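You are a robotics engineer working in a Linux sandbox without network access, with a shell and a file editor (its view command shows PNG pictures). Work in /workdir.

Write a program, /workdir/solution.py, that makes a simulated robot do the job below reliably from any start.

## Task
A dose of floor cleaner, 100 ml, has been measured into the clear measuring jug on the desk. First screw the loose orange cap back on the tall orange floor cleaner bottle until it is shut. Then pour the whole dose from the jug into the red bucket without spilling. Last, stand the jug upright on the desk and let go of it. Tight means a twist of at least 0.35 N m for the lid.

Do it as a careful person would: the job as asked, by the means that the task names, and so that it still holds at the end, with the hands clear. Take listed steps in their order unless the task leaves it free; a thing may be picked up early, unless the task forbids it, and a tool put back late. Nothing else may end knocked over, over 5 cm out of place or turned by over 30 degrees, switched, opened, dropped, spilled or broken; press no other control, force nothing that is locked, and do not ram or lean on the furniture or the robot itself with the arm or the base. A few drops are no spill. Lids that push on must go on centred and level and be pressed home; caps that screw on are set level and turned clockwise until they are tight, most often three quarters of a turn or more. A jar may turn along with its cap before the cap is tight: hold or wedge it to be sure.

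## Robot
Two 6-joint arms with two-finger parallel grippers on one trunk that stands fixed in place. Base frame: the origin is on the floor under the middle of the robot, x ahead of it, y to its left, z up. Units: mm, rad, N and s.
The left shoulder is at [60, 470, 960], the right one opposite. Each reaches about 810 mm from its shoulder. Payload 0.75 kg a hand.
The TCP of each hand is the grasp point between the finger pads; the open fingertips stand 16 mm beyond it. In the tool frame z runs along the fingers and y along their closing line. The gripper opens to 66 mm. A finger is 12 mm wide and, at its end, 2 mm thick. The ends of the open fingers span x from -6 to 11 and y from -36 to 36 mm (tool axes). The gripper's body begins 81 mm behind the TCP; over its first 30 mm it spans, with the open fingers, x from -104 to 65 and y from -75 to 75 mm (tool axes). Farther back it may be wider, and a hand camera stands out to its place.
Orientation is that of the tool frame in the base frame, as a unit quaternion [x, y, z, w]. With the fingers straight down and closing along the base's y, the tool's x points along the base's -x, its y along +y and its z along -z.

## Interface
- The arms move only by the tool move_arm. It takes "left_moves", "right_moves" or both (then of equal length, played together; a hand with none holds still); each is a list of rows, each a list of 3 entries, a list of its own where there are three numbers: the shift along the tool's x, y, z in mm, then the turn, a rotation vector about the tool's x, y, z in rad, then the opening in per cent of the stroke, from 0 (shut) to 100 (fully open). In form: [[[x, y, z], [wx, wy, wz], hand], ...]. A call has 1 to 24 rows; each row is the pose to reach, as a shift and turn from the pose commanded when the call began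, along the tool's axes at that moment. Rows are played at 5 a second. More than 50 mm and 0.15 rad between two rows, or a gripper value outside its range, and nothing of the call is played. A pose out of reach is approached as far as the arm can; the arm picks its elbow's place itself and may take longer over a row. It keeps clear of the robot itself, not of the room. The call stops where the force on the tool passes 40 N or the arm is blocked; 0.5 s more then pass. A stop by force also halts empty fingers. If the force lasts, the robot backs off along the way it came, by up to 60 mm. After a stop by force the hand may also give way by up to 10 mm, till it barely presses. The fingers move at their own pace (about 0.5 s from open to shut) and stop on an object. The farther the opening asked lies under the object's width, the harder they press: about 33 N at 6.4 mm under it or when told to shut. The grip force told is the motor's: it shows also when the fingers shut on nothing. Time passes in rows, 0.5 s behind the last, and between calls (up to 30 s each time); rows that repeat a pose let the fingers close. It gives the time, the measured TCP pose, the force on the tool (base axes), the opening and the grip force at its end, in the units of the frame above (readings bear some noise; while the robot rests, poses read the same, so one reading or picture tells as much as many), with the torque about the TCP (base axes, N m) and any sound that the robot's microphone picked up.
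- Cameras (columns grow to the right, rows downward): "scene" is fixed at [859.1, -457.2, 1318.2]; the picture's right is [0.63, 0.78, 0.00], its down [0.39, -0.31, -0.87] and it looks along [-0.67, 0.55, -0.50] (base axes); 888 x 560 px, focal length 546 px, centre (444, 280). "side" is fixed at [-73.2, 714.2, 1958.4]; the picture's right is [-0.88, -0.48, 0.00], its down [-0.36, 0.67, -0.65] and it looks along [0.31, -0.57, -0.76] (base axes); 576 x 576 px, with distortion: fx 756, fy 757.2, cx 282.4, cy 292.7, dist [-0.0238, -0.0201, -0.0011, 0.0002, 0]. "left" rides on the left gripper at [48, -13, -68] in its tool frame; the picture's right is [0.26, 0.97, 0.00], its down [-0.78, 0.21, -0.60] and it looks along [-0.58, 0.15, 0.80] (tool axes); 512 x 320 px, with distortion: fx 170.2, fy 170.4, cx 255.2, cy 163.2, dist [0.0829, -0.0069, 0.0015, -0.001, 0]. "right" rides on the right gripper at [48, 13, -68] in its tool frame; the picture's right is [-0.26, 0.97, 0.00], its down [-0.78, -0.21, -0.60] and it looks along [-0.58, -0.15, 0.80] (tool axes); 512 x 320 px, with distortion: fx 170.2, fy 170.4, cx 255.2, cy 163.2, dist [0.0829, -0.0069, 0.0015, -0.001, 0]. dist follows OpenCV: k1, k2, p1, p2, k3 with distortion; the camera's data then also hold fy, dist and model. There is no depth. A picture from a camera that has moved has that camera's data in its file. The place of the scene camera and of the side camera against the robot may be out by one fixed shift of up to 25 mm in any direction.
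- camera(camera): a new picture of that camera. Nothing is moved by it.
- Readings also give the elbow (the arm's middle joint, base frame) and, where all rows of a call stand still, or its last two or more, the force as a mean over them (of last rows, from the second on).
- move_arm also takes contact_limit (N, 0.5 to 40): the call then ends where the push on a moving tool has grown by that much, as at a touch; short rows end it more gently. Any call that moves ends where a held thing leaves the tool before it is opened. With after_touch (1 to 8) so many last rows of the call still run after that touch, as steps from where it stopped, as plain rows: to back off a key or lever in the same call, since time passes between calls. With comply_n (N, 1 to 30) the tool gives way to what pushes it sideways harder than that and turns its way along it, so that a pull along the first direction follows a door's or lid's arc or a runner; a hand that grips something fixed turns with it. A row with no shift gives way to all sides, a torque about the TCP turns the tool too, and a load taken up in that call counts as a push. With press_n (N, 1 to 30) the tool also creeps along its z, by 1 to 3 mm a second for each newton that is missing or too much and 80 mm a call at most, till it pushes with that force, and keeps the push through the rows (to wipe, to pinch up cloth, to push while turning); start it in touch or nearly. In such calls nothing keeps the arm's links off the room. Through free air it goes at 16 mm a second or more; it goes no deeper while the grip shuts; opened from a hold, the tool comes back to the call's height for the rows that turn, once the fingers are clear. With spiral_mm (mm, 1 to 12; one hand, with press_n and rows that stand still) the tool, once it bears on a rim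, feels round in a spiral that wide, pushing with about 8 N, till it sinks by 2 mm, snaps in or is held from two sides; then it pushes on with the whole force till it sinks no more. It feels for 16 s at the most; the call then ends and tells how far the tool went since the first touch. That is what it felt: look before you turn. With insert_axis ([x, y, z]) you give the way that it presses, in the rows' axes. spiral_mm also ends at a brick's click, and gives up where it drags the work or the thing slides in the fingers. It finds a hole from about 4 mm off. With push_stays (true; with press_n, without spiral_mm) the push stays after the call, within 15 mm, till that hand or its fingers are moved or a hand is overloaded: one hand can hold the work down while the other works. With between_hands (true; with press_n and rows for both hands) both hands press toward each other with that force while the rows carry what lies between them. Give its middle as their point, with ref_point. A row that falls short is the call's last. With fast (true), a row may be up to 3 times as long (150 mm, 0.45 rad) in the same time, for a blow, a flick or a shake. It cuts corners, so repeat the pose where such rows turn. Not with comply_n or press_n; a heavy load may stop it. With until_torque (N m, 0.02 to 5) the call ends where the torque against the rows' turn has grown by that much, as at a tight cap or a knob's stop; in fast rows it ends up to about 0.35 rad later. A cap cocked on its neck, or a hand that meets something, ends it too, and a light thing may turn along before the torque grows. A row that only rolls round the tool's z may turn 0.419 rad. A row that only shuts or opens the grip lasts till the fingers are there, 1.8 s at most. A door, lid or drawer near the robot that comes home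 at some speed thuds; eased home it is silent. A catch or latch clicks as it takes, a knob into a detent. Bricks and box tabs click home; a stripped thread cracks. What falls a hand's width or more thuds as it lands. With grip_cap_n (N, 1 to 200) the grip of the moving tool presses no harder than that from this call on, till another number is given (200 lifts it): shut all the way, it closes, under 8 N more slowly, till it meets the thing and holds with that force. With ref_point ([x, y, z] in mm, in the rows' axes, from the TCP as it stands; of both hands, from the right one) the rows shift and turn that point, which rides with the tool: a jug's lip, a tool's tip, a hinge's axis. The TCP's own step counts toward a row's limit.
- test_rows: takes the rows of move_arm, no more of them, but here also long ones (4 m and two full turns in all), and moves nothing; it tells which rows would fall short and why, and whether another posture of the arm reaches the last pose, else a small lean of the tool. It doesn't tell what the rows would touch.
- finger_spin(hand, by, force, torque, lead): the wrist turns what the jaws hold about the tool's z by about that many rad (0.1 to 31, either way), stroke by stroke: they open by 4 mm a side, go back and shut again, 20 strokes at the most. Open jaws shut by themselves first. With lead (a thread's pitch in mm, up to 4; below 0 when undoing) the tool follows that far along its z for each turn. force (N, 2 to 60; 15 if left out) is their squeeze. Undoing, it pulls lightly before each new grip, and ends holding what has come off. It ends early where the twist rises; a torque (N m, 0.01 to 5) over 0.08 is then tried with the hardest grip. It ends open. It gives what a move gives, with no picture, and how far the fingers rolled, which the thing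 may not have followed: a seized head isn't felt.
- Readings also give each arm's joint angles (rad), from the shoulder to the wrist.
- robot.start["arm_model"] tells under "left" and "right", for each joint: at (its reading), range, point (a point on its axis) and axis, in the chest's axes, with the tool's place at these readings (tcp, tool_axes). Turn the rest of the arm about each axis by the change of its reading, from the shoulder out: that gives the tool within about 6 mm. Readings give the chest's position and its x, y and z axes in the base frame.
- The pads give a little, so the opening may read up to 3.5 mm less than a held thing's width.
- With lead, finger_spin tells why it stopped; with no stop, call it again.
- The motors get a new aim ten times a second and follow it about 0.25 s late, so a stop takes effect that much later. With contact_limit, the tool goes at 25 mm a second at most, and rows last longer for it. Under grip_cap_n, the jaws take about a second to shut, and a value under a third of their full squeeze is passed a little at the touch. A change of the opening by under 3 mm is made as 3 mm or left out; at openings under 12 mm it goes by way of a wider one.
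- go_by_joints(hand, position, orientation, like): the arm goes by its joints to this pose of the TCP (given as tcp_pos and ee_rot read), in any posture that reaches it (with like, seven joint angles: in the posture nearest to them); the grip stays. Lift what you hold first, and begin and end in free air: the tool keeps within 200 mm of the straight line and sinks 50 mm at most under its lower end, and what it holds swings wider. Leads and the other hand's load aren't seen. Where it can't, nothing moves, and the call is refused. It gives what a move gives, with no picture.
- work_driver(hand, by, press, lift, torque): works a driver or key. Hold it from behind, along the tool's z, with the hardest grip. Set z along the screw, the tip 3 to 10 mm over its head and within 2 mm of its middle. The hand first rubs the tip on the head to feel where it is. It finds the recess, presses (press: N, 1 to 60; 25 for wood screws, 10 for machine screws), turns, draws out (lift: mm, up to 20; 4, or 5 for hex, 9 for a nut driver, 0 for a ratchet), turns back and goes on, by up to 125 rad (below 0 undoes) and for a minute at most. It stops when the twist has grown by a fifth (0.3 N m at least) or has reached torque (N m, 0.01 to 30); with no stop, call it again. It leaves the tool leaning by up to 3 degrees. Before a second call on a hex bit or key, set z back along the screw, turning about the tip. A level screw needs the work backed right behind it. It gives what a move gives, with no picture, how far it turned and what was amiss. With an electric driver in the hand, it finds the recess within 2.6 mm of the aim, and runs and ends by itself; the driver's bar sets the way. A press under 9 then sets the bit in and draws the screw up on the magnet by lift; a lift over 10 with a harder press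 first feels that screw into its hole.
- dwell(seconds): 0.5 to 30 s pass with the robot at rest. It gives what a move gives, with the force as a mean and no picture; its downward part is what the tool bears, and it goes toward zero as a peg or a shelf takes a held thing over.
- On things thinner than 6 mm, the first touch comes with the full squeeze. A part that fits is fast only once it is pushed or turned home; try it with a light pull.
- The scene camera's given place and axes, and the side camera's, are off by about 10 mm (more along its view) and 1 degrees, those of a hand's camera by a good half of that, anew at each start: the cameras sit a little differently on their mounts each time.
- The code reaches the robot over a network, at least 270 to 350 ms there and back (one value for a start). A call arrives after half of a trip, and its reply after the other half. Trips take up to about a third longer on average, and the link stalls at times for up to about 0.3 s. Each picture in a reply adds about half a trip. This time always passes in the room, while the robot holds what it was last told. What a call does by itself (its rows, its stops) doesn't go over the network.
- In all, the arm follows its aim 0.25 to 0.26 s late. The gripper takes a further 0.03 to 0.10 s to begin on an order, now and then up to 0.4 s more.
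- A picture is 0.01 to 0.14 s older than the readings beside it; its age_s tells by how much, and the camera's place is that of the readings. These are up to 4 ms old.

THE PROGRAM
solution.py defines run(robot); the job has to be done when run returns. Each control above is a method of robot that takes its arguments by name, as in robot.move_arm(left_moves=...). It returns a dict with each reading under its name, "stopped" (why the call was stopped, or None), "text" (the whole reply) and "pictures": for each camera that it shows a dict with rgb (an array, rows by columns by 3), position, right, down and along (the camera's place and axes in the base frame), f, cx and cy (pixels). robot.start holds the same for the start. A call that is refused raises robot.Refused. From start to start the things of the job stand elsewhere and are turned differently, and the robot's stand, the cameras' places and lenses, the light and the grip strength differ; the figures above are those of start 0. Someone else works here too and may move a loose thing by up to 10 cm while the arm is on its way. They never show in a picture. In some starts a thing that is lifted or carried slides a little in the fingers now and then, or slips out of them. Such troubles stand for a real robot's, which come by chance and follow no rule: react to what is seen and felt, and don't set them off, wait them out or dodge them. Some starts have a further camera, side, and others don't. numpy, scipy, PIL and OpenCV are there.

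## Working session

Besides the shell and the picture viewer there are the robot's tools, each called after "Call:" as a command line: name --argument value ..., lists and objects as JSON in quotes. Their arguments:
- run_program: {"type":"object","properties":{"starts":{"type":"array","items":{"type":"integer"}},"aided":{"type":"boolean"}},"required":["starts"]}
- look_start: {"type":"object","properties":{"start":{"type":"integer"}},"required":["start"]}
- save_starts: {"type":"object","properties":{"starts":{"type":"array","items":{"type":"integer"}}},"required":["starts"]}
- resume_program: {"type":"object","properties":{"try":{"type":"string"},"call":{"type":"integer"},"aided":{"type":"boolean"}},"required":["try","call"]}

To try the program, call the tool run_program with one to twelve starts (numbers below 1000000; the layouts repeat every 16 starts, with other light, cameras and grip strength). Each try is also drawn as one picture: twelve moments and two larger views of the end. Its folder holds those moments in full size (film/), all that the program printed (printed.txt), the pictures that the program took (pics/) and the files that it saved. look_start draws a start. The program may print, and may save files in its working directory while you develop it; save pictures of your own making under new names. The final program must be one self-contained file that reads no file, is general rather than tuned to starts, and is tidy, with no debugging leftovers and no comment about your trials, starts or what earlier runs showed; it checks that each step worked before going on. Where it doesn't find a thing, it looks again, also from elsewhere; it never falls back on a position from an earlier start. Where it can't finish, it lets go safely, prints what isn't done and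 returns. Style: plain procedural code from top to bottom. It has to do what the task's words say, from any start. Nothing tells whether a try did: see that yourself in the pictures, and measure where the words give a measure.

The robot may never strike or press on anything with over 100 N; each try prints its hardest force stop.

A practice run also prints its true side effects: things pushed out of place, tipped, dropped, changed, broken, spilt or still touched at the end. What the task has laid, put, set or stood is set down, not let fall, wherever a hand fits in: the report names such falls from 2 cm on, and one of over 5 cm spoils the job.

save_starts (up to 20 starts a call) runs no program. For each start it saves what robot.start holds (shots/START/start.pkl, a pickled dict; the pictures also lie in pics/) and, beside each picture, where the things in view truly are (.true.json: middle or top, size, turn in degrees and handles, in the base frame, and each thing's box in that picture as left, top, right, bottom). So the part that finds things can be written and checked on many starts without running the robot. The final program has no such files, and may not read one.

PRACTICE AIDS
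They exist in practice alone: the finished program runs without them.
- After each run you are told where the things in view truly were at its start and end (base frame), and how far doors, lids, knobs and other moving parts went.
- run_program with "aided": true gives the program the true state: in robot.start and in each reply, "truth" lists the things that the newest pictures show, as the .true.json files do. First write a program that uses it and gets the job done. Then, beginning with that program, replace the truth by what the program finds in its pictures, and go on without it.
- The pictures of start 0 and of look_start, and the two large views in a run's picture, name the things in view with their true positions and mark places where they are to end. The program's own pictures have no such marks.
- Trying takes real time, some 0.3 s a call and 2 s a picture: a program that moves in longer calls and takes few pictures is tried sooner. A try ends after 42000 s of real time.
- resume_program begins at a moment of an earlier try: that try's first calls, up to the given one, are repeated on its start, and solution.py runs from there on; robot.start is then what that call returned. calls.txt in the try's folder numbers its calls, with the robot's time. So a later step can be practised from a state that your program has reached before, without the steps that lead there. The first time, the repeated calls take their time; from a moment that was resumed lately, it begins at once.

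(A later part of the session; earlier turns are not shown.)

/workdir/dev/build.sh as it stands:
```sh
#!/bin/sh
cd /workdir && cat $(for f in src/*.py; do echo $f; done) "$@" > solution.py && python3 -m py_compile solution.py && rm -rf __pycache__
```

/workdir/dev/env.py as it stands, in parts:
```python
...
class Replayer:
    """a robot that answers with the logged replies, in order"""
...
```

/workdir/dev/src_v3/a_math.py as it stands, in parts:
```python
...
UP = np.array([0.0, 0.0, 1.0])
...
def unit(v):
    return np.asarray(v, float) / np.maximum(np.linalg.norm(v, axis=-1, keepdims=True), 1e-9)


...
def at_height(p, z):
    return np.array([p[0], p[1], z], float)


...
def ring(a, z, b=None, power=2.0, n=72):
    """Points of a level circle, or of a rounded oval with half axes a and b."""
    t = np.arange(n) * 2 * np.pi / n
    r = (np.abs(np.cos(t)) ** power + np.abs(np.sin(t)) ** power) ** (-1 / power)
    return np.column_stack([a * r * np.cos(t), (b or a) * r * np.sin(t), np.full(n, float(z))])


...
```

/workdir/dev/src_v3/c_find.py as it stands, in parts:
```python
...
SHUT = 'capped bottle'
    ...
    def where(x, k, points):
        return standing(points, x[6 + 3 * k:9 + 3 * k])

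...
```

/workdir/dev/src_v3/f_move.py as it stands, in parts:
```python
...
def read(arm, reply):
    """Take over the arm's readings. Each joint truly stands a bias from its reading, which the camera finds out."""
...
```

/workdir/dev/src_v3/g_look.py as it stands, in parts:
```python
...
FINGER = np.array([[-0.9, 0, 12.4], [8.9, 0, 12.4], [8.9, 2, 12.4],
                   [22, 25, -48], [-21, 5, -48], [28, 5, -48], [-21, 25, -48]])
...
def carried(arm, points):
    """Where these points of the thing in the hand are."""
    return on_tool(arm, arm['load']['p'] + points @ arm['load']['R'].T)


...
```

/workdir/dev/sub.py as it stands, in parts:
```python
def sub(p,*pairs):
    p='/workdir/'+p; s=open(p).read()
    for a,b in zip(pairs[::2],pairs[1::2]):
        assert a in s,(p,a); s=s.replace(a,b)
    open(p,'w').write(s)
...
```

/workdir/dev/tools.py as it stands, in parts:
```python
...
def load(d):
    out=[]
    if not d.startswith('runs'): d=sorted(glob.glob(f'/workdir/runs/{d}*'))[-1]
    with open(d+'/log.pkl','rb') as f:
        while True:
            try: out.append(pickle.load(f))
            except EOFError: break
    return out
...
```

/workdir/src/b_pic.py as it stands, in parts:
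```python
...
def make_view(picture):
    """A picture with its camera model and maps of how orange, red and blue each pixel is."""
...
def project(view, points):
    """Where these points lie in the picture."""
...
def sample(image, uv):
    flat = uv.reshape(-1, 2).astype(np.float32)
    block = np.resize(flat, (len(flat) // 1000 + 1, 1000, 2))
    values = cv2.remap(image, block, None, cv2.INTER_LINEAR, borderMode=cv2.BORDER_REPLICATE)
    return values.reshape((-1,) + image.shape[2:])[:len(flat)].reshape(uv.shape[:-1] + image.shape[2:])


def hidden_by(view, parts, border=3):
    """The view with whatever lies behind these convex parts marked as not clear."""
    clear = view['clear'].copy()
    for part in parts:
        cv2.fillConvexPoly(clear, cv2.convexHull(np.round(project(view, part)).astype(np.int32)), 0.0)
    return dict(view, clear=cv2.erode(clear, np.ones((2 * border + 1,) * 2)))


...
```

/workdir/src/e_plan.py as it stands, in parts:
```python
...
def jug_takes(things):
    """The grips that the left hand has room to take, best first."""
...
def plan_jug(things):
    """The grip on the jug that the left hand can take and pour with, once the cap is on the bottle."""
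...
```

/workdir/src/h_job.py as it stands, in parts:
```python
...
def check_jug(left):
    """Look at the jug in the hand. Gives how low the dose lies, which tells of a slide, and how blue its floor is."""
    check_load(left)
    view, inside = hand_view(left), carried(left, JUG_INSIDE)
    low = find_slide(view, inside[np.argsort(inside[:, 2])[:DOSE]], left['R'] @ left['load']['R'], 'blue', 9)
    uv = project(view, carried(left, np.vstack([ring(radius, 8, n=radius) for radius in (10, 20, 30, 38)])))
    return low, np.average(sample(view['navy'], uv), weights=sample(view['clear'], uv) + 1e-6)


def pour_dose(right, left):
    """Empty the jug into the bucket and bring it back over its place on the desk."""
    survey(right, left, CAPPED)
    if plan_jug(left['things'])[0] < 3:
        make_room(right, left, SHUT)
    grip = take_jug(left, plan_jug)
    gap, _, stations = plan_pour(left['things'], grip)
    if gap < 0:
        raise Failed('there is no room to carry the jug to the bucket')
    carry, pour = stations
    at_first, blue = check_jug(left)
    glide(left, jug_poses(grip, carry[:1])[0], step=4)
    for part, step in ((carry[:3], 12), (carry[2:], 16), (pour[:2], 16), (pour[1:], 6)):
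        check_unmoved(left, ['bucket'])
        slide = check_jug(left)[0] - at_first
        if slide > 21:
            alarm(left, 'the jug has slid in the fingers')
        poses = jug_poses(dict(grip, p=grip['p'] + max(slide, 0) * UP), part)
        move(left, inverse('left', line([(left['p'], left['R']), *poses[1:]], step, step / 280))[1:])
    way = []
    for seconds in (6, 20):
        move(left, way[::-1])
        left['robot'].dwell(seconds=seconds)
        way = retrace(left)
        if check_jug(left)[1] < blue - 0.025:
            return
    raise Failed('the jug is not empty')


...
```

View /workdir/dev/v.png

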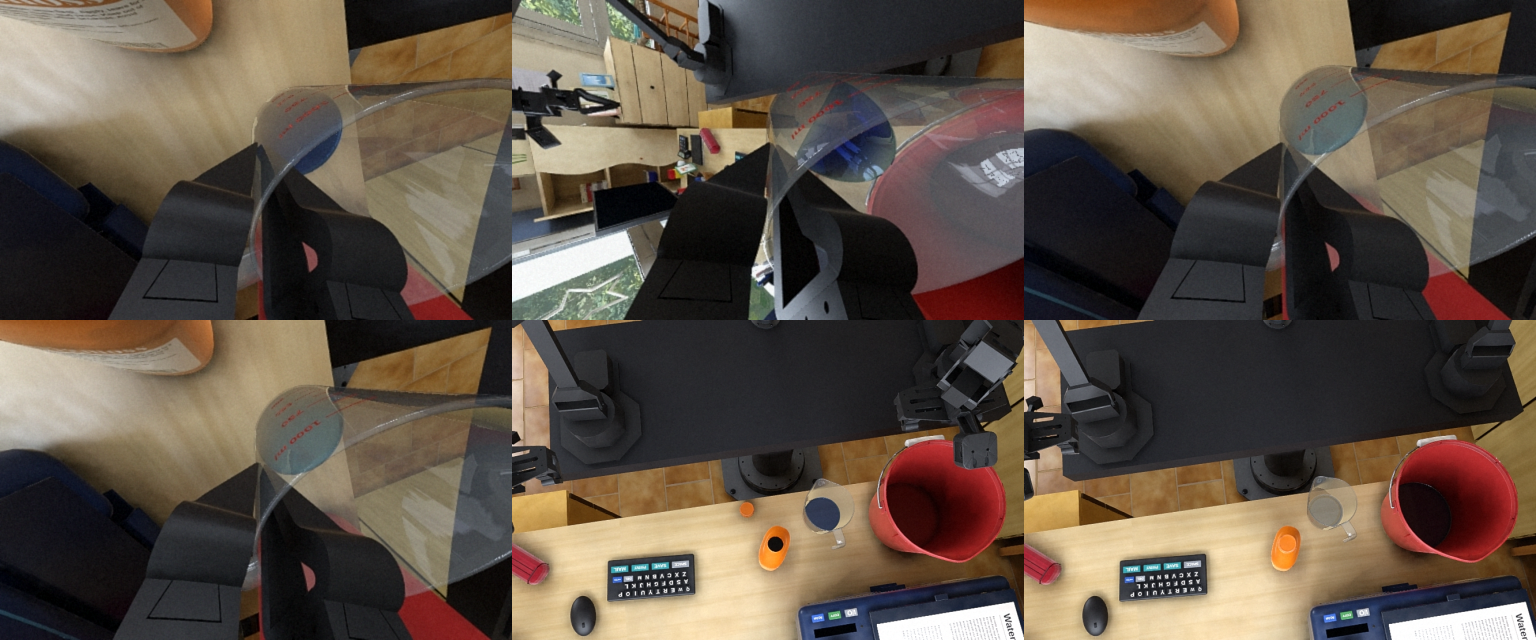

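```bash
cd /workdir && cat > dev/empt.py <<'E'
exec(open('/workdir/dev/env.py').read())
C=[]
for run in sorted(glob.glob('runs/03[789]*')+glob.glob('runs/04[19]*')+glob.glob('runs/053*')):
    try: L=load(run)
    except Exception: continue
    dw=[i for i,(n,kw,o) in enumerate(L) if n=='dwell']
    if not dw: continue
    def last(i): return next(o for n,kw,o in L[i::-1] if n!='camera' and n!='refused')
    cams=[i for i,(n,kw,o) in enumerate(L) if n=='camera' and kw['camera']=='left']
    a=max(i for i in cams if i<dw[0] and last(i)['left_gripper_width']>20); a=min(i for i in cams if i>a); b=min(i for i in cams if i>dw[0])
    c=[]
    for i in (a,b):
        o=last(i); c.append((L[i][2]['pictures']['left'],np.array(o['left_tcp_pos']),Rotation.from_quat(o['left_ee_rot']).as_matrix()))
    C.append((run[5:],c))
pickle.dump(C,open('dev/empt.pkl','wb')); print(len(C))
E
python3 dev/empt.py; cat > dev/empt2.py <<'E'
exec(open('/workdir/dev/env.py').read())
C=pickle.load(open('dev/empt.pkl','rb')); out=[]
for run,c in C:
    (_,p0,R0)=c[0]; best=None
    for s in (1,-1):
        mid=(s*55.5*unit(at_height(R0[:,1],0))+5*R0[:,0]-108*UP); r=[]
        for pic,p,R in c:
            v=make_view(pic); v=hidden_by(v,[p+((FINGER+[0,2,0])*[1,k,1])@R.T for k in(-1,1)])
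            def samp(radii):
                uv=project(v,p+((mid+np.vstack([ring(q,8,n=q) for q in radii]))@R0)@R.T); ok=sample(v['clear'],uv)>.5
                return sample(cv2.blur(v['navy'],(5,5)),uv)[ok] if ok.sum()>5 else np.array([-1.])
            a=samp((10,20,30,38)); b=samp((10,20,30,40,50))
            r.append([a.mean(),np.percentile(a,75),np.percentile(a,90),np.percentile(b,80),np.percentile(b,90),np.percentile(b,95)])
        r=np.array(r)
        if best is None or r[0,0]>best[0,0]: best=r
    out.append((run,best[0]-best[1]))
D=np.array([d for _,d in out]); print(np.round(np.sort(D,0)[[0,1,2,3,len(D)//2]],3)); print([out[k][0] for k in D.argmin(0)]); print([np.round(d,3) for r,d in out if '7015' in r])
E
python3 dev/empt2.py
```

```text
49
[[-0.    0.03  0.06  0.04  0.07  0.07]
 [ 0.05  0.07  0.07  0.07  0.08  0.07]
 [ 0.06  0.07  0.07  0.07  0.08  0.08]
 [ 0.06  0.07  0.07  0.08  0.08  0.08]
 [ 0.08  0.11  0.12  0.12  0.12  0.12]]
['053_start7015', '053_start7015', '053_start7015', '053_start7015', '053_start7004', '053_start7004']
[array([-0.  ,  0.03,  0.06,  0.04,  0.09,  0.17], dtype=float32)]
```

```bash
cd /workdir && cat > /tmp/r.py <<'E'
exec(open('/workdir/dev/env.py').read())
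_s=survey
def survey(r,l,n):
    _s(r,l,n); print(r['robot'].n,{k:np.round(v*[1,1,57]).astype(int).tolist() for k,v in r['things'].items()},end=' ')
    if SHUT in n:
        g=plan_jug(r['things']); print('jug',round(g[0]),g[2] and round(g[2]['pours']*57),[ (round(a),round(c['pours']*57)) for a,b,c in jug_takes(r['things'])[:5]],end='')
    print()
try: run(Replayer('runs/053_start7010'))
except StopIteration as e: print(e)
E
python3 /tmp/r.py; python3 - <<'E'
exec(open('dev/sub.py').read())
sub('src/h_job.py','''    uv = project(view, carried(left, np.vstack([ring(radius, 8, n=radius) for radius in (10, 20, 30, 38)])))
    return low, np.average(sample(view['navy'], uv), weights=sample(view['clear'], uv) + 1e-6)
''','''    uv = project(view, carried(left, np.vstack([ring(radius, 8, n=radius) for radius in range(10, 51, 10)])))
    navy = np.where(sample(view['clear'], uv) > 0.5, sample(cv2.blur(view['navy'], (5, 5)), uv), -1)
    return low, np.percentile(navy, 92)
''',"< blue - 0.025:","< blue - 0.03:")
E
```

```text
8 {'bucket': [444, 287, -2], 'bottle': [460, -49, 2], 'jug': [409, 63, -174], 'cap': [369, -132, 12]} 
52 {'bucket': [449, 290, -1], 'bottle': [443, -66, 0], 'jug': [413, 65, -174], 'cap': [372, -130, 6]} 
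122 {'bucket': [446, 289, -1], 'capped bottle': [445, -65, 1], 'jug': [413, 65, -174]} jug 10 -131 [(28, -131), (23, 131), (23, -131), (19, -111), (11, -131)]
194 {'bucket': [443, 289, 2], 'capped bottle': [439, -60, 2], 'jug': [410, 65, -173]} jug 1 131 [(23, -131), (23, 131), (23, -131), (16, 131), (11, -111)]
241 {'bucket': [442, 288, -2], 'capped bottle': [436, -89, 1], 'jug': [409, 64, -174]} jug 19 -111 [(27, -131), (28, -131), (27, -111), (23, -111), (23, 131)]
The cap is tight, the dose is in the bucket and the jug stands on the desk.
```

```bash
cd /workdir && dev/build.sh && cp solution.py dev/solution_final3.py && awk 'length>120' solution.py | wc -l && cat > /tmp/r.py <<'E'
exec(open('/workdir/dev/env.py').read())
_c=check_jug
def check_jug(l):
    r=_c(l); print('%d/%.3f'%r,end=' '); return r
try: run(Replayer('runs/053_start7015'))
except StopIteration as e: print(e)
E
python3 /tmp/r.py
```

```text
0
-9/0.171 -3/0.146 -8/0.147 -7/0.114 2/0.105 8/0.005 diverged at 195 move_arm
```

Call:
run_program --starts '[8000,8001,8002,8003,8004,8005,8006,8007,8008,8009,8010,8011]'

```text
start 8000: the program ran to its end; ended at 525 s after 290 calls; force stops 0; side effects: none; picture: runs/054_start8000/film.png
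truly, at the start (base frame, mm): cleaner bottle middle [425.0, -145.0, 854.0], turned -51.0 degrees; measuring jug middle [345.0, -10.0, 802.0], turned 180.0 degrees; bucket middle [421.0, 210.0, 862.0], turned 99.0 degrees; office desk top [400.0, 30.0, 730.0], turned -90.0 degrees; bucket handle middle [544.0, 229.0, 968.0], turned to 93.0 degrees (shut 93.0, open -93.0); printer scan key middle [607.0, -112.0, 922.0], slid to -0.0 (shut 0.0, open 2.0)
truly, at the end (base frame, mm): cleaner bottle middle [430.0, -136.0, 854.0], turned -26.0 degrees; measuring jug middle [349.0, -9.0, 802.0], turned 179.0 degrees; bucket middle [454.0, 168.0, 862.0], turned 105.0 degrees; office desk top [400.0, 30.0, 730.0], turned -90.0 degrees; lid middle [430.0, -136.0, 970.0], turned -62.0 degrees
truly, parts that move: bucket handle turns from 93 (shut) to -93 (open) degrees: 93 at the start, 93 to 93 on the way, 93 at the end; printer scan key slides from 0 (shut) to 2 (open) mm: -0 at the start, -0 to -0 on the way, -0 at the end; printer copy key slides from 0 (shut) to 2 (open) mm: -0 at the start, -0 to -0 on the way, -0 at the end; printer power key slides from 0 (shut) to 2 (open) mm: -0 at the start, -0 to -0 on the way, -0 at the end; keyboard space key slides from 0 (shut) to 2 (open) mm: -0 at the start, -0 to -0 on the way, -0 at the end; keyboard z key slides from 0 (shut) to 2 (open) mm: -0 at the start, -0 to -0 on the way, -0 at the end; keyboard x key slides from 0 (shut) to 2 (open) mm: -0 at the start, -0 to -0 on the way, -0 at the end; keyboard a key slides from 0 (shut) to 2 (open) mm: -0 at the start, -0 to -0 on the way, -0 at the end
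Trouble in pouring the dose: the bucket has been moved.
The cap is tight, the dose is in the bucket and the jug stands on the desk.

start 8001: the program ran to its end; ended at 475 s after 241 calls; force stops 0; side effects: none; picture: runs/054_start8001/film.png
truly, at the start (base frame, mm): cleaner bottle middle [357.0, -79.0, 854.0], turned 162.0 degrees; measuring jug middle [345.0, 40.0, 802.0], turned 180.0 degrees; bucket middle [414.0, 252.0, 862.0], turned -179.0 degrees; office desk top [400.0, 80.0, 730.0], turned -90.0 degrees; bucket handle middle [411.0, 376.0, 968.0], turned to 93.0 degrees (shut 93.0, open -93.0); keyboard print key middle [431.0, -474.0, 746.0], slid to -0.0 (shut 0.0, open 2.0); keyboard mail key middle [428.0, -526.0, 746.0], slid to -0.0 (shut 0.0, open 2.0); keyboard save key middle [435.0, -422.0, 746.0], slid to -0.0 (shut 0.0, open 2.0); keyboard m key middle [457.0, -477.0, 746.0], slid to -0.0 (shut 0.0, open 2.0); keyboard n key middle [458.0, -458.0, 746.0], slid to -0.0 (shut 0.0, open 2.0); keyboard back key middle [455.0, -506.0, 746.0], slid to -0.0 (shut 0.0, open 2.0); keyboard b key middle [460.0, -439.0, 746.0], slid to -0.0 (shut 0.0, open 2.0); keyboard enter key middle [453.0, -534.0, 746.0], slid to -0.0 (shut 0.0, open 2.0); keyboard v key middle [461.0, -420.0, 746.0], slid to -0.0 (shut 0.0, open 2.0); keyboard space key middle [438.0, -370.0, 746.0], slid to -0.0 (shut 0.0, open 2.0); keyboard c key middle [462.0, -401.0, 746.0], slid to -0.0 (shut 0.0, open 2.0)
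truly, at the end (base frame, mm): cleaner bottle middle [358.0, -79.0, 854.0], turned 159.0 degrees; measuring jug middle [352.0, 40.0, 802.0], turned 178.0 degrees; bucket middle [454.0, 239.0, 862.0], turned -174.0 degrees; office desk top [400.0, 80.0, 730.0], turned -90.0 degrees; bucket handle middle [440.0, 362.0, 968.0], turned to 93.0 degrees (shut 93.0, open -93.0); lid middle [358.0, -79.0, 970.0], turned -41.0 degrees
truly, parts that move: bucket handle turns from 93 (shut) to -93 (open) degrees: 93 at the start, 93 to 93 on the way, 93 at the end; keyboard print key slides from 0 (shut) to 2 (open) mm: -0 at the start, -0 to -0 on the way, -0 at the end; keyboard mail key slides from 0 (shut) to 2 (open) mm: -0 at the start, -0 to -0 on the way, -0 at the end; keyboard save key slides from 0 (shut) to 2 (open) mm: -0 at the start, -0 to -0 on the way, -0 at the end; keyboard m key slides from 0 (shut) to 2 (open) mm: -0 at the start, -0 to -0 on the way, -0 at the end; keyboard n key slides from 0 (shut) to 2 (open) mm: -0 at the start, -0 to -0 on the way, -0 at the end; keyboard back key slides from 0 (shut) to 2 (open) mm: -0 at the start, -0 to -0 on the way, -0 at the end; keyboard b key slides from 0 (shut) to 2 (open) mm: -0 at the start, -0 to -0 on the way, -0 at the end
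Trouble in pouring the dose: the bucket has been moved.
The cap is tight, the dose is in the bucket and the jug stands on the desk.

start 8002: the program ran to its end; ended at 493 s after 276 calls; force stops 4, the hardest at 40 N; side effects: none; picture: runs/054_start8002/film.png
truly, at the start (base frame, mm): cleaner bottle middle [465.0, -48.0, 854.0], turned 180.0 degrees; measuring jug middle [429.0, 66.0, 802.0], turned 4.0 degrees; bucket middle [450.0, 290.0, 862.0], turned -90.0 degrees; office desk top [450.0, 130.0, 730.0], turned -90.0 degrees; bucket handle middle [326.0, 290.0, 968.0], turned to 93.0 degrees (shut 93.0, open -93.0); keyboard mail key middle [478.0, -476.0, 746.0], slid to -0.0 (shut 0.0, open 2.0)
truly, at the end (base frame, mm): cleaner bottle middle [435.0, -71.0, 854.0], turned 168.0 degrees; measuring jug middle [438.0, 64.0, 802.0], turned -3.0 degrees; bucket middle [450.0, 290.0, 862.0], turned -90.0 degrees; office desk top [450.0, 130.0, 730.0], turned -90.0 degrees; bucket handle middle [326.0, 290.0, 968.0], turned to 93.0 degrees (shut 93.0, open -93.0)
truly, parts that move: bucket handle turns from 93 (shut) to -93 (open) degrees: 93 at the start, 93 to 93 on the way, 93 at the end; keyboard mail key slides from 0 (shut) to 2 (open) mm: -0 at the start, -0 to -0 on the way, -0 at the end; printer scan key slides from 0 (shut) to 2 (open) mm: -0 at the start, -0 to -0 on the way, -0 at the end; printer copy key slides from 0 (shut) to 2 (open) mm: -0 at the start, -0 to -0 on the way, -0 at the end; keyboard space key slides from 0 (shut) to 2 (open) mm: -0 at the start, -0 to -0 on the way, -0 at the end; keyboard z key slides from 0 (shut) to 2 (open) mm: -0 at the start, -0 to -0 on the way, -0 at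 the end; printer power key slides from 0 (shut) to 2 (open) mm: -0 at the start, -0 to -0 on the way, -0 at the end; ink hatch turns from 0 (shut) to 95 (open) degrees: -0 at the start, -0 to -0 on the way, -0 at the end
The cap is tight, the dose is in the bucket and the jug stands on the desk.

start 8003: the program ran to its end; ended at 404 s after 203 calls; force stops 0; side effects: none; picture: runs/054_start8003/film.png
truly, at the start (base frame, mm): cleaner bottle middle [430.0, -118.0, 854.0], turned 137.0 degrees; measuring jug middle [386.0, 38.0, 802.0], turned -176.0 degrees; bucket middle [412.0, 258.0, 862.0], turned -88.0 degrees; office desk top [400.0, 80.0, 730.0], turned -90.0 degrees; bucket handle middle [288.0, 254.0, 968.0], turned to 93.0 degrees (shut 93.0, open -93.0); keyboard print key middle [431.0, -474.0, 746.0], slid to -0.0 (shut 0.0, open 2.0); keyboard mail key middle [428.0, -526.0, 746.0], slid to -0.0 (shut 0.0, open 2.0); keyboard save key middle [435.0, -422.0, 746.0], slid to -0.0 (shut 0.0, open 2.0); keyboard m key middle [457.0, -477.0, 746.0], slid to -0.0 (shut 0.0, open 2.0); keyboard n key middle [458.0, -458.0, 746.0], slid to -0.0 (shut 0.0, open 2.0); keyboard back key middle [455.0, -506.0, 746.0], slid to -0.0 (shut 0.0, open 2.0); keyboard b key middle [460.0, -439.0, 746.0], slid to -0.0 (shut 0.0, open 2.0); keyboard enter key middle [453.0, -534.0, 746.0], slid to -0.0 (shut 0.0, open 2.0); keyboard v key middle [461.0, -420.0, 746.0], slid to -0.0 (shut 0.0, open 2.0); keyboard space key middle [438.0, -370.0, 746.0], slid to -0.0 (shut 0.0, open 2.0); keyboard c key middle [462.0, -401.0, 746.0], slid to -0.0 (shut 0.0, open 2.0)
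truly, at the end (base frame, mm): cleaner bottle middle [429.0, -118.0, 854.0], turned 138.0 degrees; measuring jug middle [408.0, 31.0, 802.0], turned 165.0 degrees; bucket middle [412.0, 258.0, 862.0], turned -88.0 degrees; office desk top [400.0, 80.0, 730.0], turned -90.0 degrees; bucket handle middle [288.0, 254.0, 968.0], turned to 93.0 degrees (shut 93.0, open -93.0); lid middle [429.0, -118.0, 970.0], turned -43.0 degrees
truly, parts that move: bucket handle turns from 93 (shut) to -93 (open) degrees: 93 at the start, 93 to 93 on the way, 93 at the end; keyboard print key slides from 0 (shut) to 2 (open) mm: -0 at the start, -0 to -0 on the way, -0 at the end; keyboard mail key slides from 0 (shut) to 2 (open) mm: -0 at the start, -0 to -0 on the way, -0 at the end; keyboard save key slides from 0 (shut) to 2 (open) mm: -0 at the start, -0 to -0 on the way, -0 at the end; keyboard m key slides from 0 (shut) to 2 (open) mm: -0 at the start, -0 to -0 on the way, -0 at the end; keyboard n key slides from 0 (shut) to 2 (open) mm: -0 at the start, -0 to -0 on the way, -0 at the end; keyboard back key slides from 0 (shut) to 2 (open) mm: -0 at the start, -0 to -0 on the way, -0 at the end; keyboard b key slides from 0 (shut) to 2 (open) mm: -0 at the start, -0 to -0 on the way, -0 at the end
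The cap is tight, the dose is in the bucket and the jug stands on the desk.

start 8004: the program ran to its end; ended at 504 s after 277 calls; force stops 0; side effects: none; picture: runs/054_start8004/film.png
truly, at the start (base frame, mm): cleaner bottle middle [487.0, -86.0, 854.0], turned -52.0 degrees; measuring jug middle [395.0, 90.0, 802.0], turned 180.0 degrees; bucket middle [450.0, 290.0, 862.0], turned -90.0 degrees; office desk top [450.0, 130.0, 730.0], turned -90.0 degrees; bucket handle middle [326.0, 290.0, 968.0], turned to 93.0 degrees (shut 93.0, open -93.0); keyboard mail key middle [478.0, -476.0, 746.0], slid to -0.0 (shut 0.0, open 2.0)
truly, at the end (base frame, mm): cleaner bottle middle [468.0, -107.0, 854.0], turned -41.0 degrees; measuring jug middle [401.0, 93.0, 802.0], turned 172.0 degrees; bucket middle [450.0, 290.0, 862.0], turned -90.0 degrees; office desk top [450.0, 130.0, 730.0], turned -90.0 degrees; bucket handle middle [326.0, 290.0, 968.0], turned to 93.0 degrees (shut 93.0, open -93.0); lid middle [468.0, -107.0, 970.0], turned 23.0 degrees
truly, parts that move: bucket handle turns from 93 (shut) to -93 (open) degrees: 93 at the start, 93 to 93 on the way, 93 at the end; keyboard mail key slides from 0 (shut) to 2 (open) mm: -0 at the start, -0 to -0 on the way, -0 at the end; printer scan key slides from 0 (shut) to 2 (open) mm: -0 at the start, -0 to -0 on the way, -0 at the end; printer copy key slides from 0 (shut) to 2 (open) mm: -0 at the start, -0 to -0 on the way, -0 at the end; keyboard space key slides from 0 (shut) to 2 (open) mm: -0 at the start, -0 to -0 on the way, -0 at the end; printer power key slides from 0 (shut) to 2 (open) mm: -0 at the start, -0 to -0 on the way, -0 at the end; ink hatch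 turns from 0 (shut) to 95 (open) degrees: -0 at the start, -0 to -0 on the way, -0 at the end; keyboard z key slides from 0 (shut) to 2 (open) mm: -0 at the start, -0 to -0 on the way, -0 at the end
The cap is tight, the dose is in the bucket and the jug stands on the desk.

start 8005: the program ran to its end; ended at 537 s after 289 calls; force stops 0; side effects: none; picture: runs/054_start8005/film.png
truly, at the start (base frame, mm): cleaner bottle middle [423.0, -118.0, 854.0], turned -34.0 degrees; measuring jug middle [471.0, 32.0, 802.0], turned -7.0 degrees; bucket middle [398.0, 248.0, 862.0], turned -179.0 degrees; office desk top [400.0, 80.0, 730.0], turned -90.0 degrees; bucket handle middle [396.0, 372.0, 968.0], turned to 93.0 degrees (shut 93.0, open -93.0); keyboard print key middle [431.0, -474.0, 746.0], slid to -0.0 (shut 0.0, open 2.0); keyboard mail key middle [428.0, -526.0, 746.0], slid to -0.0 (shut 0.0, open 2.0); keyboard save key middle [435.0, -422.0, 746.0], slid to -0.0 (shut 0.0, open 2.0); keyboard m key middle [457.0, -477.0, 746.0], slid to -0.0 (shut 0.0, open 2.0); keyboard n key middle [458.0, -458.0, 746.0], slid to -0.0 (shut 0.0, open 2.0); keyboard back key middle [455.0, -506.0, 746.0], slid to -0.0 (shut 0.0, open 2.0); keyboard b key middle [460.0, -439.0, 746.0], slid to -0.0 (shut 0.0, open 2.0); keyboard enter key middle [453.0, -534.0, 746.0], slid to -0.0 (shut 0.0, open 2.0); keyboard v key middle [461.0, -420.0, 746.0], slid to -0.0 (shut 0.0, open 2.0); keyboard space key middle [438.0, -370.0, 746.0], slid to -0.0 (shut 0.0, open 2.0); keyboard c key middle [462.0, -401.0, 746.0], slid to -0.0 (shut 0.0, open 2.0)
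truly, at the end (base frame, mm): cleaner bottle middle [423.0, -123.0, 854.0], turned -40.0 degrees; measuring jug middle [492.0, 5.0, 802.0], turned -25.0 degrees; bucket middle [398.0, 248.0, 862.0], turned -179.0 degrees; office desk top [400.0, 80.0, 730.0], turned -90.0 degrees; bucket handle middle [396.0, 372.0, 968.0], turned to 93.0 degrees (shut 93.0, open -93.0); lid middle [423.0, -123.0, 970.0], turned -46.0 degrees
truly, parts that move: bucket handle turns from 93 (shut) to -93 (open) degrees: 93 at the start, 93 to 93 on the way, 93 at the end; keyboard print key slides from 0 (shut) to 2 (open) mm: -0 at the start, -0 to -0 on the way, -0 at the end; keyboard mail key slides from 0 (shut) to 2 (open) mm: -0 at the start, -0 to -0 on the way, -0 at the end; keyboard save key slides from 0 (shut) to 2 (open) mm: -0 at the start, -0 to -0 on the way, -0 at the end; keyboard m key slides from 0 (shut) to 2 (open) mm: -0 at the start, -0 to -0 on the way, -0 at the end; keyboard n key slides from 0 (shut) to 2 (open) mm: -0 at the start, -0 to -0 on the way, -0 at the end; keyboard back key slides from 0 (shut) to 2 (open) mm: -0 at the start, -0 to -0 on the way, -0 at the end; keyboard b key slides from 0 (shut) to 2 (open) mm: -0 at the start, -0 to -0 on the way, -0 at the end
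Trouble in pouring the dose: the jug has slid in the fingers.
The cap is tight, the dose is in the bucket and the jug stands on the desk.

start 8006: the program ran to its end; ended at 607 s after 328 calls; force stops 0; side effects: none; picture: runs/054_start8006/film.png
truly, at the start (base frame, mm): cleaner bottle middle [424.0, -141.0, 854.0], turned -47.0 degrees; measuring jug middle [302.0, -101.0, 802.0], turned -180.0 degrees; bucket middle [372.0, 221.0, 862.0], turned 180.0 degrees; office desk top [350.0, 30.0, 730.0], turned -90.0 degrees; bucket handle middle [373.0, 345.0, 968.0], turned to 93.0 degrees (shut 93.0, open -93.0); keyboard save key middle [385.0, -472.0, 746.0], slid to -0.0 (shut 0.0, open 2.0); keyboard print key middle [381.0, -524.0, 746.0], slid to -0.0 (shut 0.0, open 2.0); keyboard space key middle [388.0, -420.0, 746.0], slid to -0.0 (shut 0.0, open 2.0); keyboard v key middle [411.0, -470.0, 746.0], slid to -0.0 (shut 0.0, open 2.0); keyboard b key middle [410.0, -489.0, 746.0], slid to -0.0 (shut 0.0, open 2.0); keyboard c key middle [412.0, -451.0, 746.0], slid to -0.0 (shut 0.0, open 2.0); keyboard n key middle [408.0, -508.0, 746.0], slid to -0.0 (shut 0.0, open 2.0); keyboard x key middle [414.0, -432.0, 746.0], slid to -0.0 (shut 0.0, open 2.0); keyboard m key middle [407.0, -527.0, 746.0], slid to -0.0 (shut 0.0, open 2.0); keyboard z key middle [415.0, -413.0, 746.0], slid to -0.0 (shut 0.0, open 2.0); keyboard g key middle [429.0, -486.0, 746.0], slid to -0.0 (shut 0.0, open 2.0)
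truly, at the end (base frame, mm): cleaner bottle middle [426.0, -134.0, 854.0], turned -22.0 degrees; measuring jug middle [318.0, -23.0, 802.0], turned -173.0 degrees; bucket middle [372.0, 221.0, 862.0], turned 180.0 degrees; office desk top [350.0, 30.0, 730.0], turned -90.0 degrees; bucket handle middle [373.0, 345.0, 968.0], turned to 93.0 degrees (shut 93.0, open -93.0); lid middle [426.0, -134.0, 970.0], turned -117.0 degrees; keyboard save key middle [385.0, -472.0, 746.0], slid to -0.0 (shut 0.0, open 2.0); keyboard space key middle [388.0, -420.0, 746.0], slid to -0.0 (shut 0.0, open 2.0)
truly, parts that move: bucket handle turns from 93 (shut) to -93 (open) degrees: 93 at the start, 93 to 93 on the way, 93 at the end; keyboard save key slides from 0 (shut) to 2 (open) mm: -0 at the start, -0 to -0 on the way, -0 at the end; keyboard print key slides from 0 (shut) to 2 (open) mm: -0 at the start, -0 to -0 on the way, -0 at the end; keyboard space key slides from 0 (shut) to 2 (open) mm: -0 at the start, -0 to -0 on the way, -0 at the end; keyboard v key slides from 0 (shut) to 2 (open) mm: -0 at the start, -0 to -0 on the way, -0 at the end; keyboard b key slides from 0 (shut) to 2 (open) mm: -0 at the start, -0 to -0 on the way, -0 at the end; keyboard c key slides from 0 (shut) to 2 (open) mm: -0 at the start, -0 to -0 on the way, -0 at the end; keyboard n key slides from 0 (shut) to 2 (open) mm: -0 at the start, -0 to -0 on the way, -0 at the end
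The cap is tight, the dose is in the bucket and the jug stands on the desk.

start 8007: the program ran to its end; ended at 442 s after 228 calls; force stops 0; side effects: none; picture: runs/054_start8007/film.png
truly, at the start (base frame, mm): cleaner bottle middle [442.0, -78.0, 854.0], turned -29.0 degrees; measuring jug middle [379.0, 69.0, 802.0], turned 9.0 degrees; bucket middle [400.0, 290.0, 862.0], turned -90.0 degrees; office desk top [400.0, 130.0, 730.0], turned -90.0 degrees; bucket handle middle [276.0, 290.0, 968.0], turned to 93.0 degrees (shut 93.0, open -93.0); keyboard mail key middle [428.0, -476.0, 746.0], slid to -0.0 (shut 0.0, open 2.0); keyboard print key middle [431.0, -424.0, 746.0], slid to -0.0 (shut 0.0, open 2.0); keyboard enter key middle [453.0, -484.0, 746.0], slid to -0.0 (shut 0.0, open 2.0); keyboard back key middle [455.0, -456.0, 746.0], slid to -0.0 (shut 0.0, open 2.0); keyboard m key middle [457.0, -427.0, 746.0], slid to -0.0 (shut 0.0, open 2.0); keyboard save key middle [435.0, -372.0, 746.0], slid to -0.0 (shut 0.0, open 2.0); keyboard n key middle [458.0, -408.0, 746.0], slid to -0.0 (shut 0.0, open 2.0); keyboard l key middle [474.0, -462.0, 746.0], slid to -0.0 (shut 0.0, open 2.0); keyboard k key middle [475.0, -443.0, 746.0], slid to -0.0 (shut 0.0, open 2.0); keyboard b key middle [460.0, -389.0, 746.0], slid to -0.0 (shut 0.0, open 2.0)
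truly, at the end (base frame, mm): cleaner bottle middle [442.0, -78.0, 854.0], turned -23.0 degrees; measuring jug middle [373.0, 61.0, 802.0], turned 25.0 degrees; bucket middle [400.0, 290.0, 862.0], turned -90.0 degrees; office desk top [400.0, 130.0, 730.0], turned -90.0 degrees; bucket handle middle [276.0, 290.0, 968.0], turned to 93.0 degrees (shut 93.0, open -93.0)
truly, parts that move: bucket handle turns from 93 (shut) to -93 (open) degrees: 93 at the start, 93 to 93 on the way, 93 at the end; keyboard mail key slides from 0 (shut) to 2 (open) mm: -0 at the start, -0 to -0 on the way, -0 at the end; keyboard print key slides from 0 (shut) to 2 (open) mm: -0 at the start, -0 to -0 on the way, -0 at the end; keyboard enter key slides from 0 (shut) to 2 (open) mm: -0 at the start, -0 to -0 on the way, -0 at the end; keyboard back key slides from 0 (shut) to 2 (open) mm: -0 at the start, -0 to -0 on the way, -0 at the end; keyboard m key slides from 0 (shut) to 2 (open) mm: -0 at the start, -0 to -0 on the way, -0 at the end; keyboard save key slides from 0 (shut) to 2 (open) mm: -0 at the start, -0 to -0 on the way, -0 at the end; keyboard n key slides from 0 (shut) to 2 (open) mm: -0 at the start, -0 to -0 on the way, -0 at the end
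The cap is tight, the dose is in the bucket and the jug stands on the desk.

start 8008: the program ran to its end; ended at 476 s after 243 calls; force stops 0; side effects: none; picture: runs/054_start8008/film.png
truly, at the start (base frame, mm): cleaner bottle middle [438.0, -85.0, 854.0], turned -111.0 degrees; measuring jug middle [345.0, 90.0, 802.0], turned 180.0 degrees; bucket middle [396.0, 310.0, 862.0], turned -97.0 degrees; office desk top [400.0, 130.0, 730.0], turned -90.0 degrees; bucket handle middle [273.0, 325.0, 968.0], turned to 93.0 degrees (shut 93.0, open -93.0); keyboard mail key middle [428.0, -476.0, 746.0], slid to -0.0 (shut 0.0, open 2.0); keyboard print key middle [431.0, -424.0, 746.0], slid to -0.0 (shut 0.0, open 2.0); keyboard enter key middle [453.0, -484.0, 746.0], slid to -0.0 (shut 0.0, open 2.0); keyboard back key middle [455.0, -456.0, 746.0], slid to -0.0 (shut 0.0, open 2.0); keyboard m key middle [457.0, -427.0, 746.0], slid to -0.0 (shut 0.0, open 2.0); keyboard save key middle [435.0, -372.0, 746.0], slid to -0.0 (shut 0.0, open 2.0); keyboard n key middle [458.0, -408.0, 746.0], slid to -0.0 (shut 0.0, open 2.0); keyboard l key middle [474.0, -462.0, 746.0], slid to -0.0 (shut 0.0, open 2.0); keyboard k key middle [475.0, -443.0, 746.0], slid to -0.0 (shut 0.0, open 2.0); keyboard b key middle [460.0, -389.0, 746.0], slid to -0.0 (shut 0.0, open 2.0); printer power key middle [607.0, 60.0, 922.0], slid to -0.0 (shut 0.0, open 2.0)
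truly, at the end (base frame, mm): cleaner bottle middle [439.0, -88.0, 854.0], turned 160.0 degrees; measuring jug middle [349.0, 91.0, 802.0], turned 169.0 degrees; bucket middle [396.0, 310.0, 862.0], turned -97.0 degrees; office desk top [400.0, 130.0, 730.0], turned -90.0 degrees; bucket handle middle [273.0, 325.0, 968.0], turned to 93.0 degrees (shut 93.0, open -93.0)
truly, parts that move: bucket handle turns from 93 (shut) to -93 (open) degrees: 93 at the start, 93 to 93 on the way, 93 at the end; keyboard mail key slides from 0 (shut) to 2 (open) mm: -0 at the start, -0 to -0 on the way, -0 at the end; keyboard print key slides from 0 (shut) to 2 (open) mm: -0 at the start, -0 to -0 on the way, -0 at the end; keyboard enter key slides from 0 (shut) to 2 (open) mm: -0 at the start, -0 to -0 on the way, -0 at the end; keyboard back key slides from 0 (shut) to 2 (open) mm: -0 at the start, -0 to -0 on the way, -0 at the end; keyboard m key slides from 0 (shut) to 2 (open) mm: -0 at the start, -0 to -0 on the way, -0 at the end; keyboard save key slides from 0 (shut) to 2 (open) mm: -0 at the start, -0 to -0 on the way, -0 at the end; keyboard n key slides from 0 (shut) to 2 (open) mm: -0 at the start, -0 to -0 on the way, -0 at the end
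The cap is tight, the dose is in the bucket and the jug stands on the desk.

start 8009: the program ran to its end; ended at 589 s after 298 calls; force stops 4, the hardest at 40 N; side effects: none; picture: runs/054_start8009/film.png
truly, at the start (base frame, mm): cleaner bottle middle [351.0, -219.0, 854.0], turned 68.0 degrees; measuring jug middle [302.0, -31.0, 802.0], turned 173.0 degrees; bucket middle [350.0, 190.0, 862.0], turned -90.0 degrees; office desk top [350.0, 30.0, 730.0], turned -90.0 degrees; bucket handle middle [226.0, 190.0, 968.0], turned to 93.0 degrees (shut 93.0, open -93.0); printer scan key middle [557.0, -112.0, 922.0], slid to -0.0 (shut 0.0, open 2.0); printer copy key middle [557.0, -76.0, 922.0], slid to -0.0 (shut 0.0, open 2.0); printer power key middle [557.0, -40.0, 922.0], slid to -0.0 (shut 0.0, open 2.0); ink hatch middle [646.0, -85.0, 936.0], turned to -0.0 degrees (shut 0.0, open 95.0)
truly, at the end (base frame, mm): cleaner bottle middle [371.0, -185.0, 854.0], turned 147.0 degrees; measuring jug middle [325.0, -48.0, 802.0], turned 150.0 degrees; bucket middle [350.0, 190.0, 862.0], turned -90.0 degrees; office desk top [350.0, 30.0, 730.0], turned -90.0 degrees; bucket handle middle [226.0, 190.0, 968.0], turned to 93.0 degrees (shut 93.0, open -93.0); lid middle [371.0, -185.0, 970.0], turned 135.0 degrees
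truly, parts that move: bucket handle turns from 93 (shut) to -93 (open) degrees: 93 at the start, 93 to 93 on the way, 93 at the end; printer scan key slides from 0 (shut) to 2 (open) mm: -0 at the start, -0 to -0 on the way, -0 at the end; printer copy key slides from 0 (shut) to 2 (open) mm: -0 at the start, -0 to -0 on the way, -0 at the end; printer power key slides from 0 (shut) to 2 (open) mm: -0 at the start, -0 to -0 on the way, -0 at the end; ink hatch turns from 0 (shut) to 95 (open) degrees: -0 at the start, -0 to -0 on the way, -0 at the end; keyboard z key slides from 0 (shut) to 2 (open) mm: -0 at the start, -0 to -0 on the way, -0 at the end; keyboard space key slides from 0 (shut) to 2 (open) mm: -0 at the start, -0 to -0 on the way, -0 at the end; keyboard a key slides from 0 (shut) to 2 (open) mm: -0 at the start, -0 to -0 on the way, -0 at the end
Trouble in screwing the cap tight: the capped bottle is not where it was.
The cap is tight, the dose is in the bucket and the jug stands on the desk.

start 8010: the program ran to its end; ended at 490 s after 280 calls; force stops 0; side effects: none; picture: runs/054_start8010/film.png
truly, at the start (base frame, mm): cleaner bottle middle [446.0, -123.0, 854.0], turned -101.0 degrees; measuring jug middle [345.0, 40.0, 802.0], turned 180.0 degrees; bucket middle [400.0, 240.0, 862.0], turned -90.0 degrees; office desk top [400.0, 80.0, 730.0], turned -90.0 degrees; bucket handle middle [276.0, 240.0, 968.0], turned to 93.0 degrees (shut 93.0, open -93.0); keyboard print key middle [431.0, -474.0, 746.0], slid to -0.0 (shut 0.0, open 2.0); keyboard mail key middle [428.0, -526.0, 746.0], slid to -0.0 (shut 0.0, open 2.0); keyboard save key middle [435.0, -422.0, 746.0], slid to -0.0 (shut 0.0, open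 2.0); keyboard m key middle [457.0, -477.0, 746.0], slid to -0.0 (shut 0.0, open 2.0); keyboard n key middle [458.0, -458.0, 746.0], slid to -0.0 (shut 0.0, open 2.0); keyboard back key middle [455.0, -506.0, 746.0], slid to -0.0 (shut 0.0, open 2.0); keyboard b key middle [460.0, -439.0, 746.0], slid to -0.0 (shut 0.0, open 2.0); keyboard enter key middle [453.0, -534.0, 746.0], slid to -0.0 (shut 0.0, open 2.0); keyboard v key middle [461.0, -420.0, 746.0], slid to -0.0 (shut 0.0, open 2.0); keyboard space key middle [438.0, -370.0, 746.0], slid to -0.0 (shut 0.0, open 2.0); keyboard c key middle [462.0, -401.0, 746.0], slid to -0.0 (shut 0.0, open 2.0)
truly, at the end (base frame, mm): cleaner bottle middle [453.0, -119.0, 854.0], turned -24.0 degrees; measuring jug middle [356.0, 41.0, 802.0], turned 172.0 degrees; bucket middle [400.0, 240.0, 862.0], turned -90.0 degrees; office desk top [400.0, 80.0, 730.0], turned -90.0 degrees; bucket handle middle [276.0, 240.0, 968.0], turned to 93.0 degrees (shut 93.0, open -93.0); lid middle [453.0, -119.0, 970.0], turned -86.0 degrees
truly, parts that move: bucket handle turns from 93 (shut) to -93 (open) degrees: 93 at the start, 93 to 93 on the way, 93 at the end; keyboard print key slides from 0 (shut) to 2 (open) mm: -0 at the start, -0 to -0 on the way, -0 at the end; keyboard mail key slides from 0 (shut) to 2 (open) mm: -0 at the start, -0 to -0 on the way, -0 at the end; keyboard save key slides from 0 (shut) to 2 (open) mm: -0 at the start, -0 to -0 on the way, -0 at the end; keyboard m key slides from 0 (shut) to 2 (open) mm: -0 at the start, -0 to -0 on the way, -0 at the end; keyboard n key slides from 0 (shut) to 2 (open) mm: -0 at the start, -0 to -0 on the way, -0 at the end; keyboard back key slides from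 0 (shut) to 2 (open) mm: -0 at the start, -0 to -0 on the way, -0 at the end; keyboard b key slides from 0 (shut) to 2 (open) mm: -0 at the start, -0 to -0 on the way, -0 at the end
The cap is tight, the dose is in the bucket and the jug stands on the desk.

start 8011: the program ran to its end; ended at 596 s after 319 calls; force stops 0; side effects: none; picture: runs/054_start8011/film.png
truly, at the start (base frame, mm): cleaner bottle middle [459.0, -130.0, 854.0], turned 97.0 degrees; measuring jug middle [351.0, 1.0, 802.0], turned 1.0 degrees; bucket middle [400.0, 240.0, 862.0], turned -90.0 degrees; office desk top [400.0, 80.0, 730.0], turned -90.0 degrees; bucket handle middle [276.0, 240.0, 968.0], turned to 93.0 degrees (shut 93.0, open -93.0); keyboard print key middle [431.0, -474.0, 746.0], slid to -0.0 (shut 0.0, open 2.0); keyboard mail key middle [428.0, -526.0, 746.0], slid to -0.0 (shut 0.0, open 2.0); keyboard save key middle [435.0, -422.0, 746.0], slid to -0.0 (shut 0.0, open 2.0); keyboard m key middle [457.0, -477.0, 746.0], slid to -0.0 (shut 0.0, open 2.0); keyboard n key middle [458.0, -458.0, 746.0], slid to -0.0 (shut 0.0, open 2.0); keyboard back key middle [455.0, -506.0, 746.0], slid to -0.0 (shut 0.0, open 2.0); keyboard b key middle [460.0, -439.0, 746.0], slid to -0.0 (shut 0.0, open 2.0); keyboard enter key middle [453.0, -534.0, 746.0], slid to -0.0 (shut 0.0, open 2.0); keyboard v key middle [461.0, -420.0, 746.0], slid to -0.0 (shut 0.0, open 2.0); keyboard space key middle [438.0, -370.0, 746.0], slid to -0.0 (shut 0.0, open 2.0); keyboard c key middle [462.0, -401.0, 746.0], slid to -0.0 (shut 0.0, open 2.0)
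truly, at the end (base frame, mm): cleaner bottle middle [477.0, -136.0, 854.0], turned 162.0 degrees; measuring jug middle [356.0, 3.0, 802.0], turned 10.0 degrees; bucket middle [400.0, 240.0, 862.0], turned -90.0 degrees; office desk top [400.0, 80.0, 730.0], turned -90.0 degrees; bucket handle middle [276.0, 240.0, 968.0], turned to 93.0 degrees (shut 93.0, open -93.0); lid middle [477.0, -136.0, 970.0], turned -28.0 degrees
truly, parts that move: bucket handle turns from 93 (shut) to -93 (open) degrees: 93 at the start, 93 to 93 on the way, 93 at the end; keyboard print key slides from 0 (shut) to 2 (open) mm: -0 at the start, -0 to -0 on the way, -0 at the end; keyboard mail key slides from 0 (shut) to 2 (open) mm: -0 at the start, -0 to -0 on the way, -0 at the end; keyboard save key slides from 0 (shut) to 2 (open) mm: -0 at the start, -0 to -0 on the way, -0 at the end; keyboard m key slides from 0 (shut) to 2 (open) mm: -0 at the start, -0 to -0 on the way, -0 at the end; keyboard n key slides from 0 (shut) to 2 (open) mm: -0 at the start, -0 to -0 on the way, -0 at the end; keyboard back key slides from 0 (shut) to 2 (open) mm: -0 at the start, -0 to -0 on the way, -0 at the end; keyboard b key slides from 0 (shut) to 2 (open) mm: -0 at the start, -0 to -0 on the way, -0 at the end
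Trouble in putting the cap on: the cap has slid in the fingers.
The cap is tight, the dose is in the bucket and the jug stands on the desk.
```

```bash
cd /workdir && cmp solution.py dev/solution_final3.py && echo same && python3 - <<'E'
import glob,cv2,numpy as np
ims=[]
for r in sorted(glob.glob('runs/054*')):
    im=cv2.imread(r+'/film.png')[600:1000,0:638]; im=cv2.resize(im,(400,250),interpolation=cv2.INTER_AREA); cv2.putText(im,r[-4:],(3,243),0,.7,(0,255,255),2); ims.append(im)
cv2.imwrite('dev/v.png',np.vstack([np.hstack(ims[i:i+4]) for i in range(0,12,4)]))
E
```

```text
same
```

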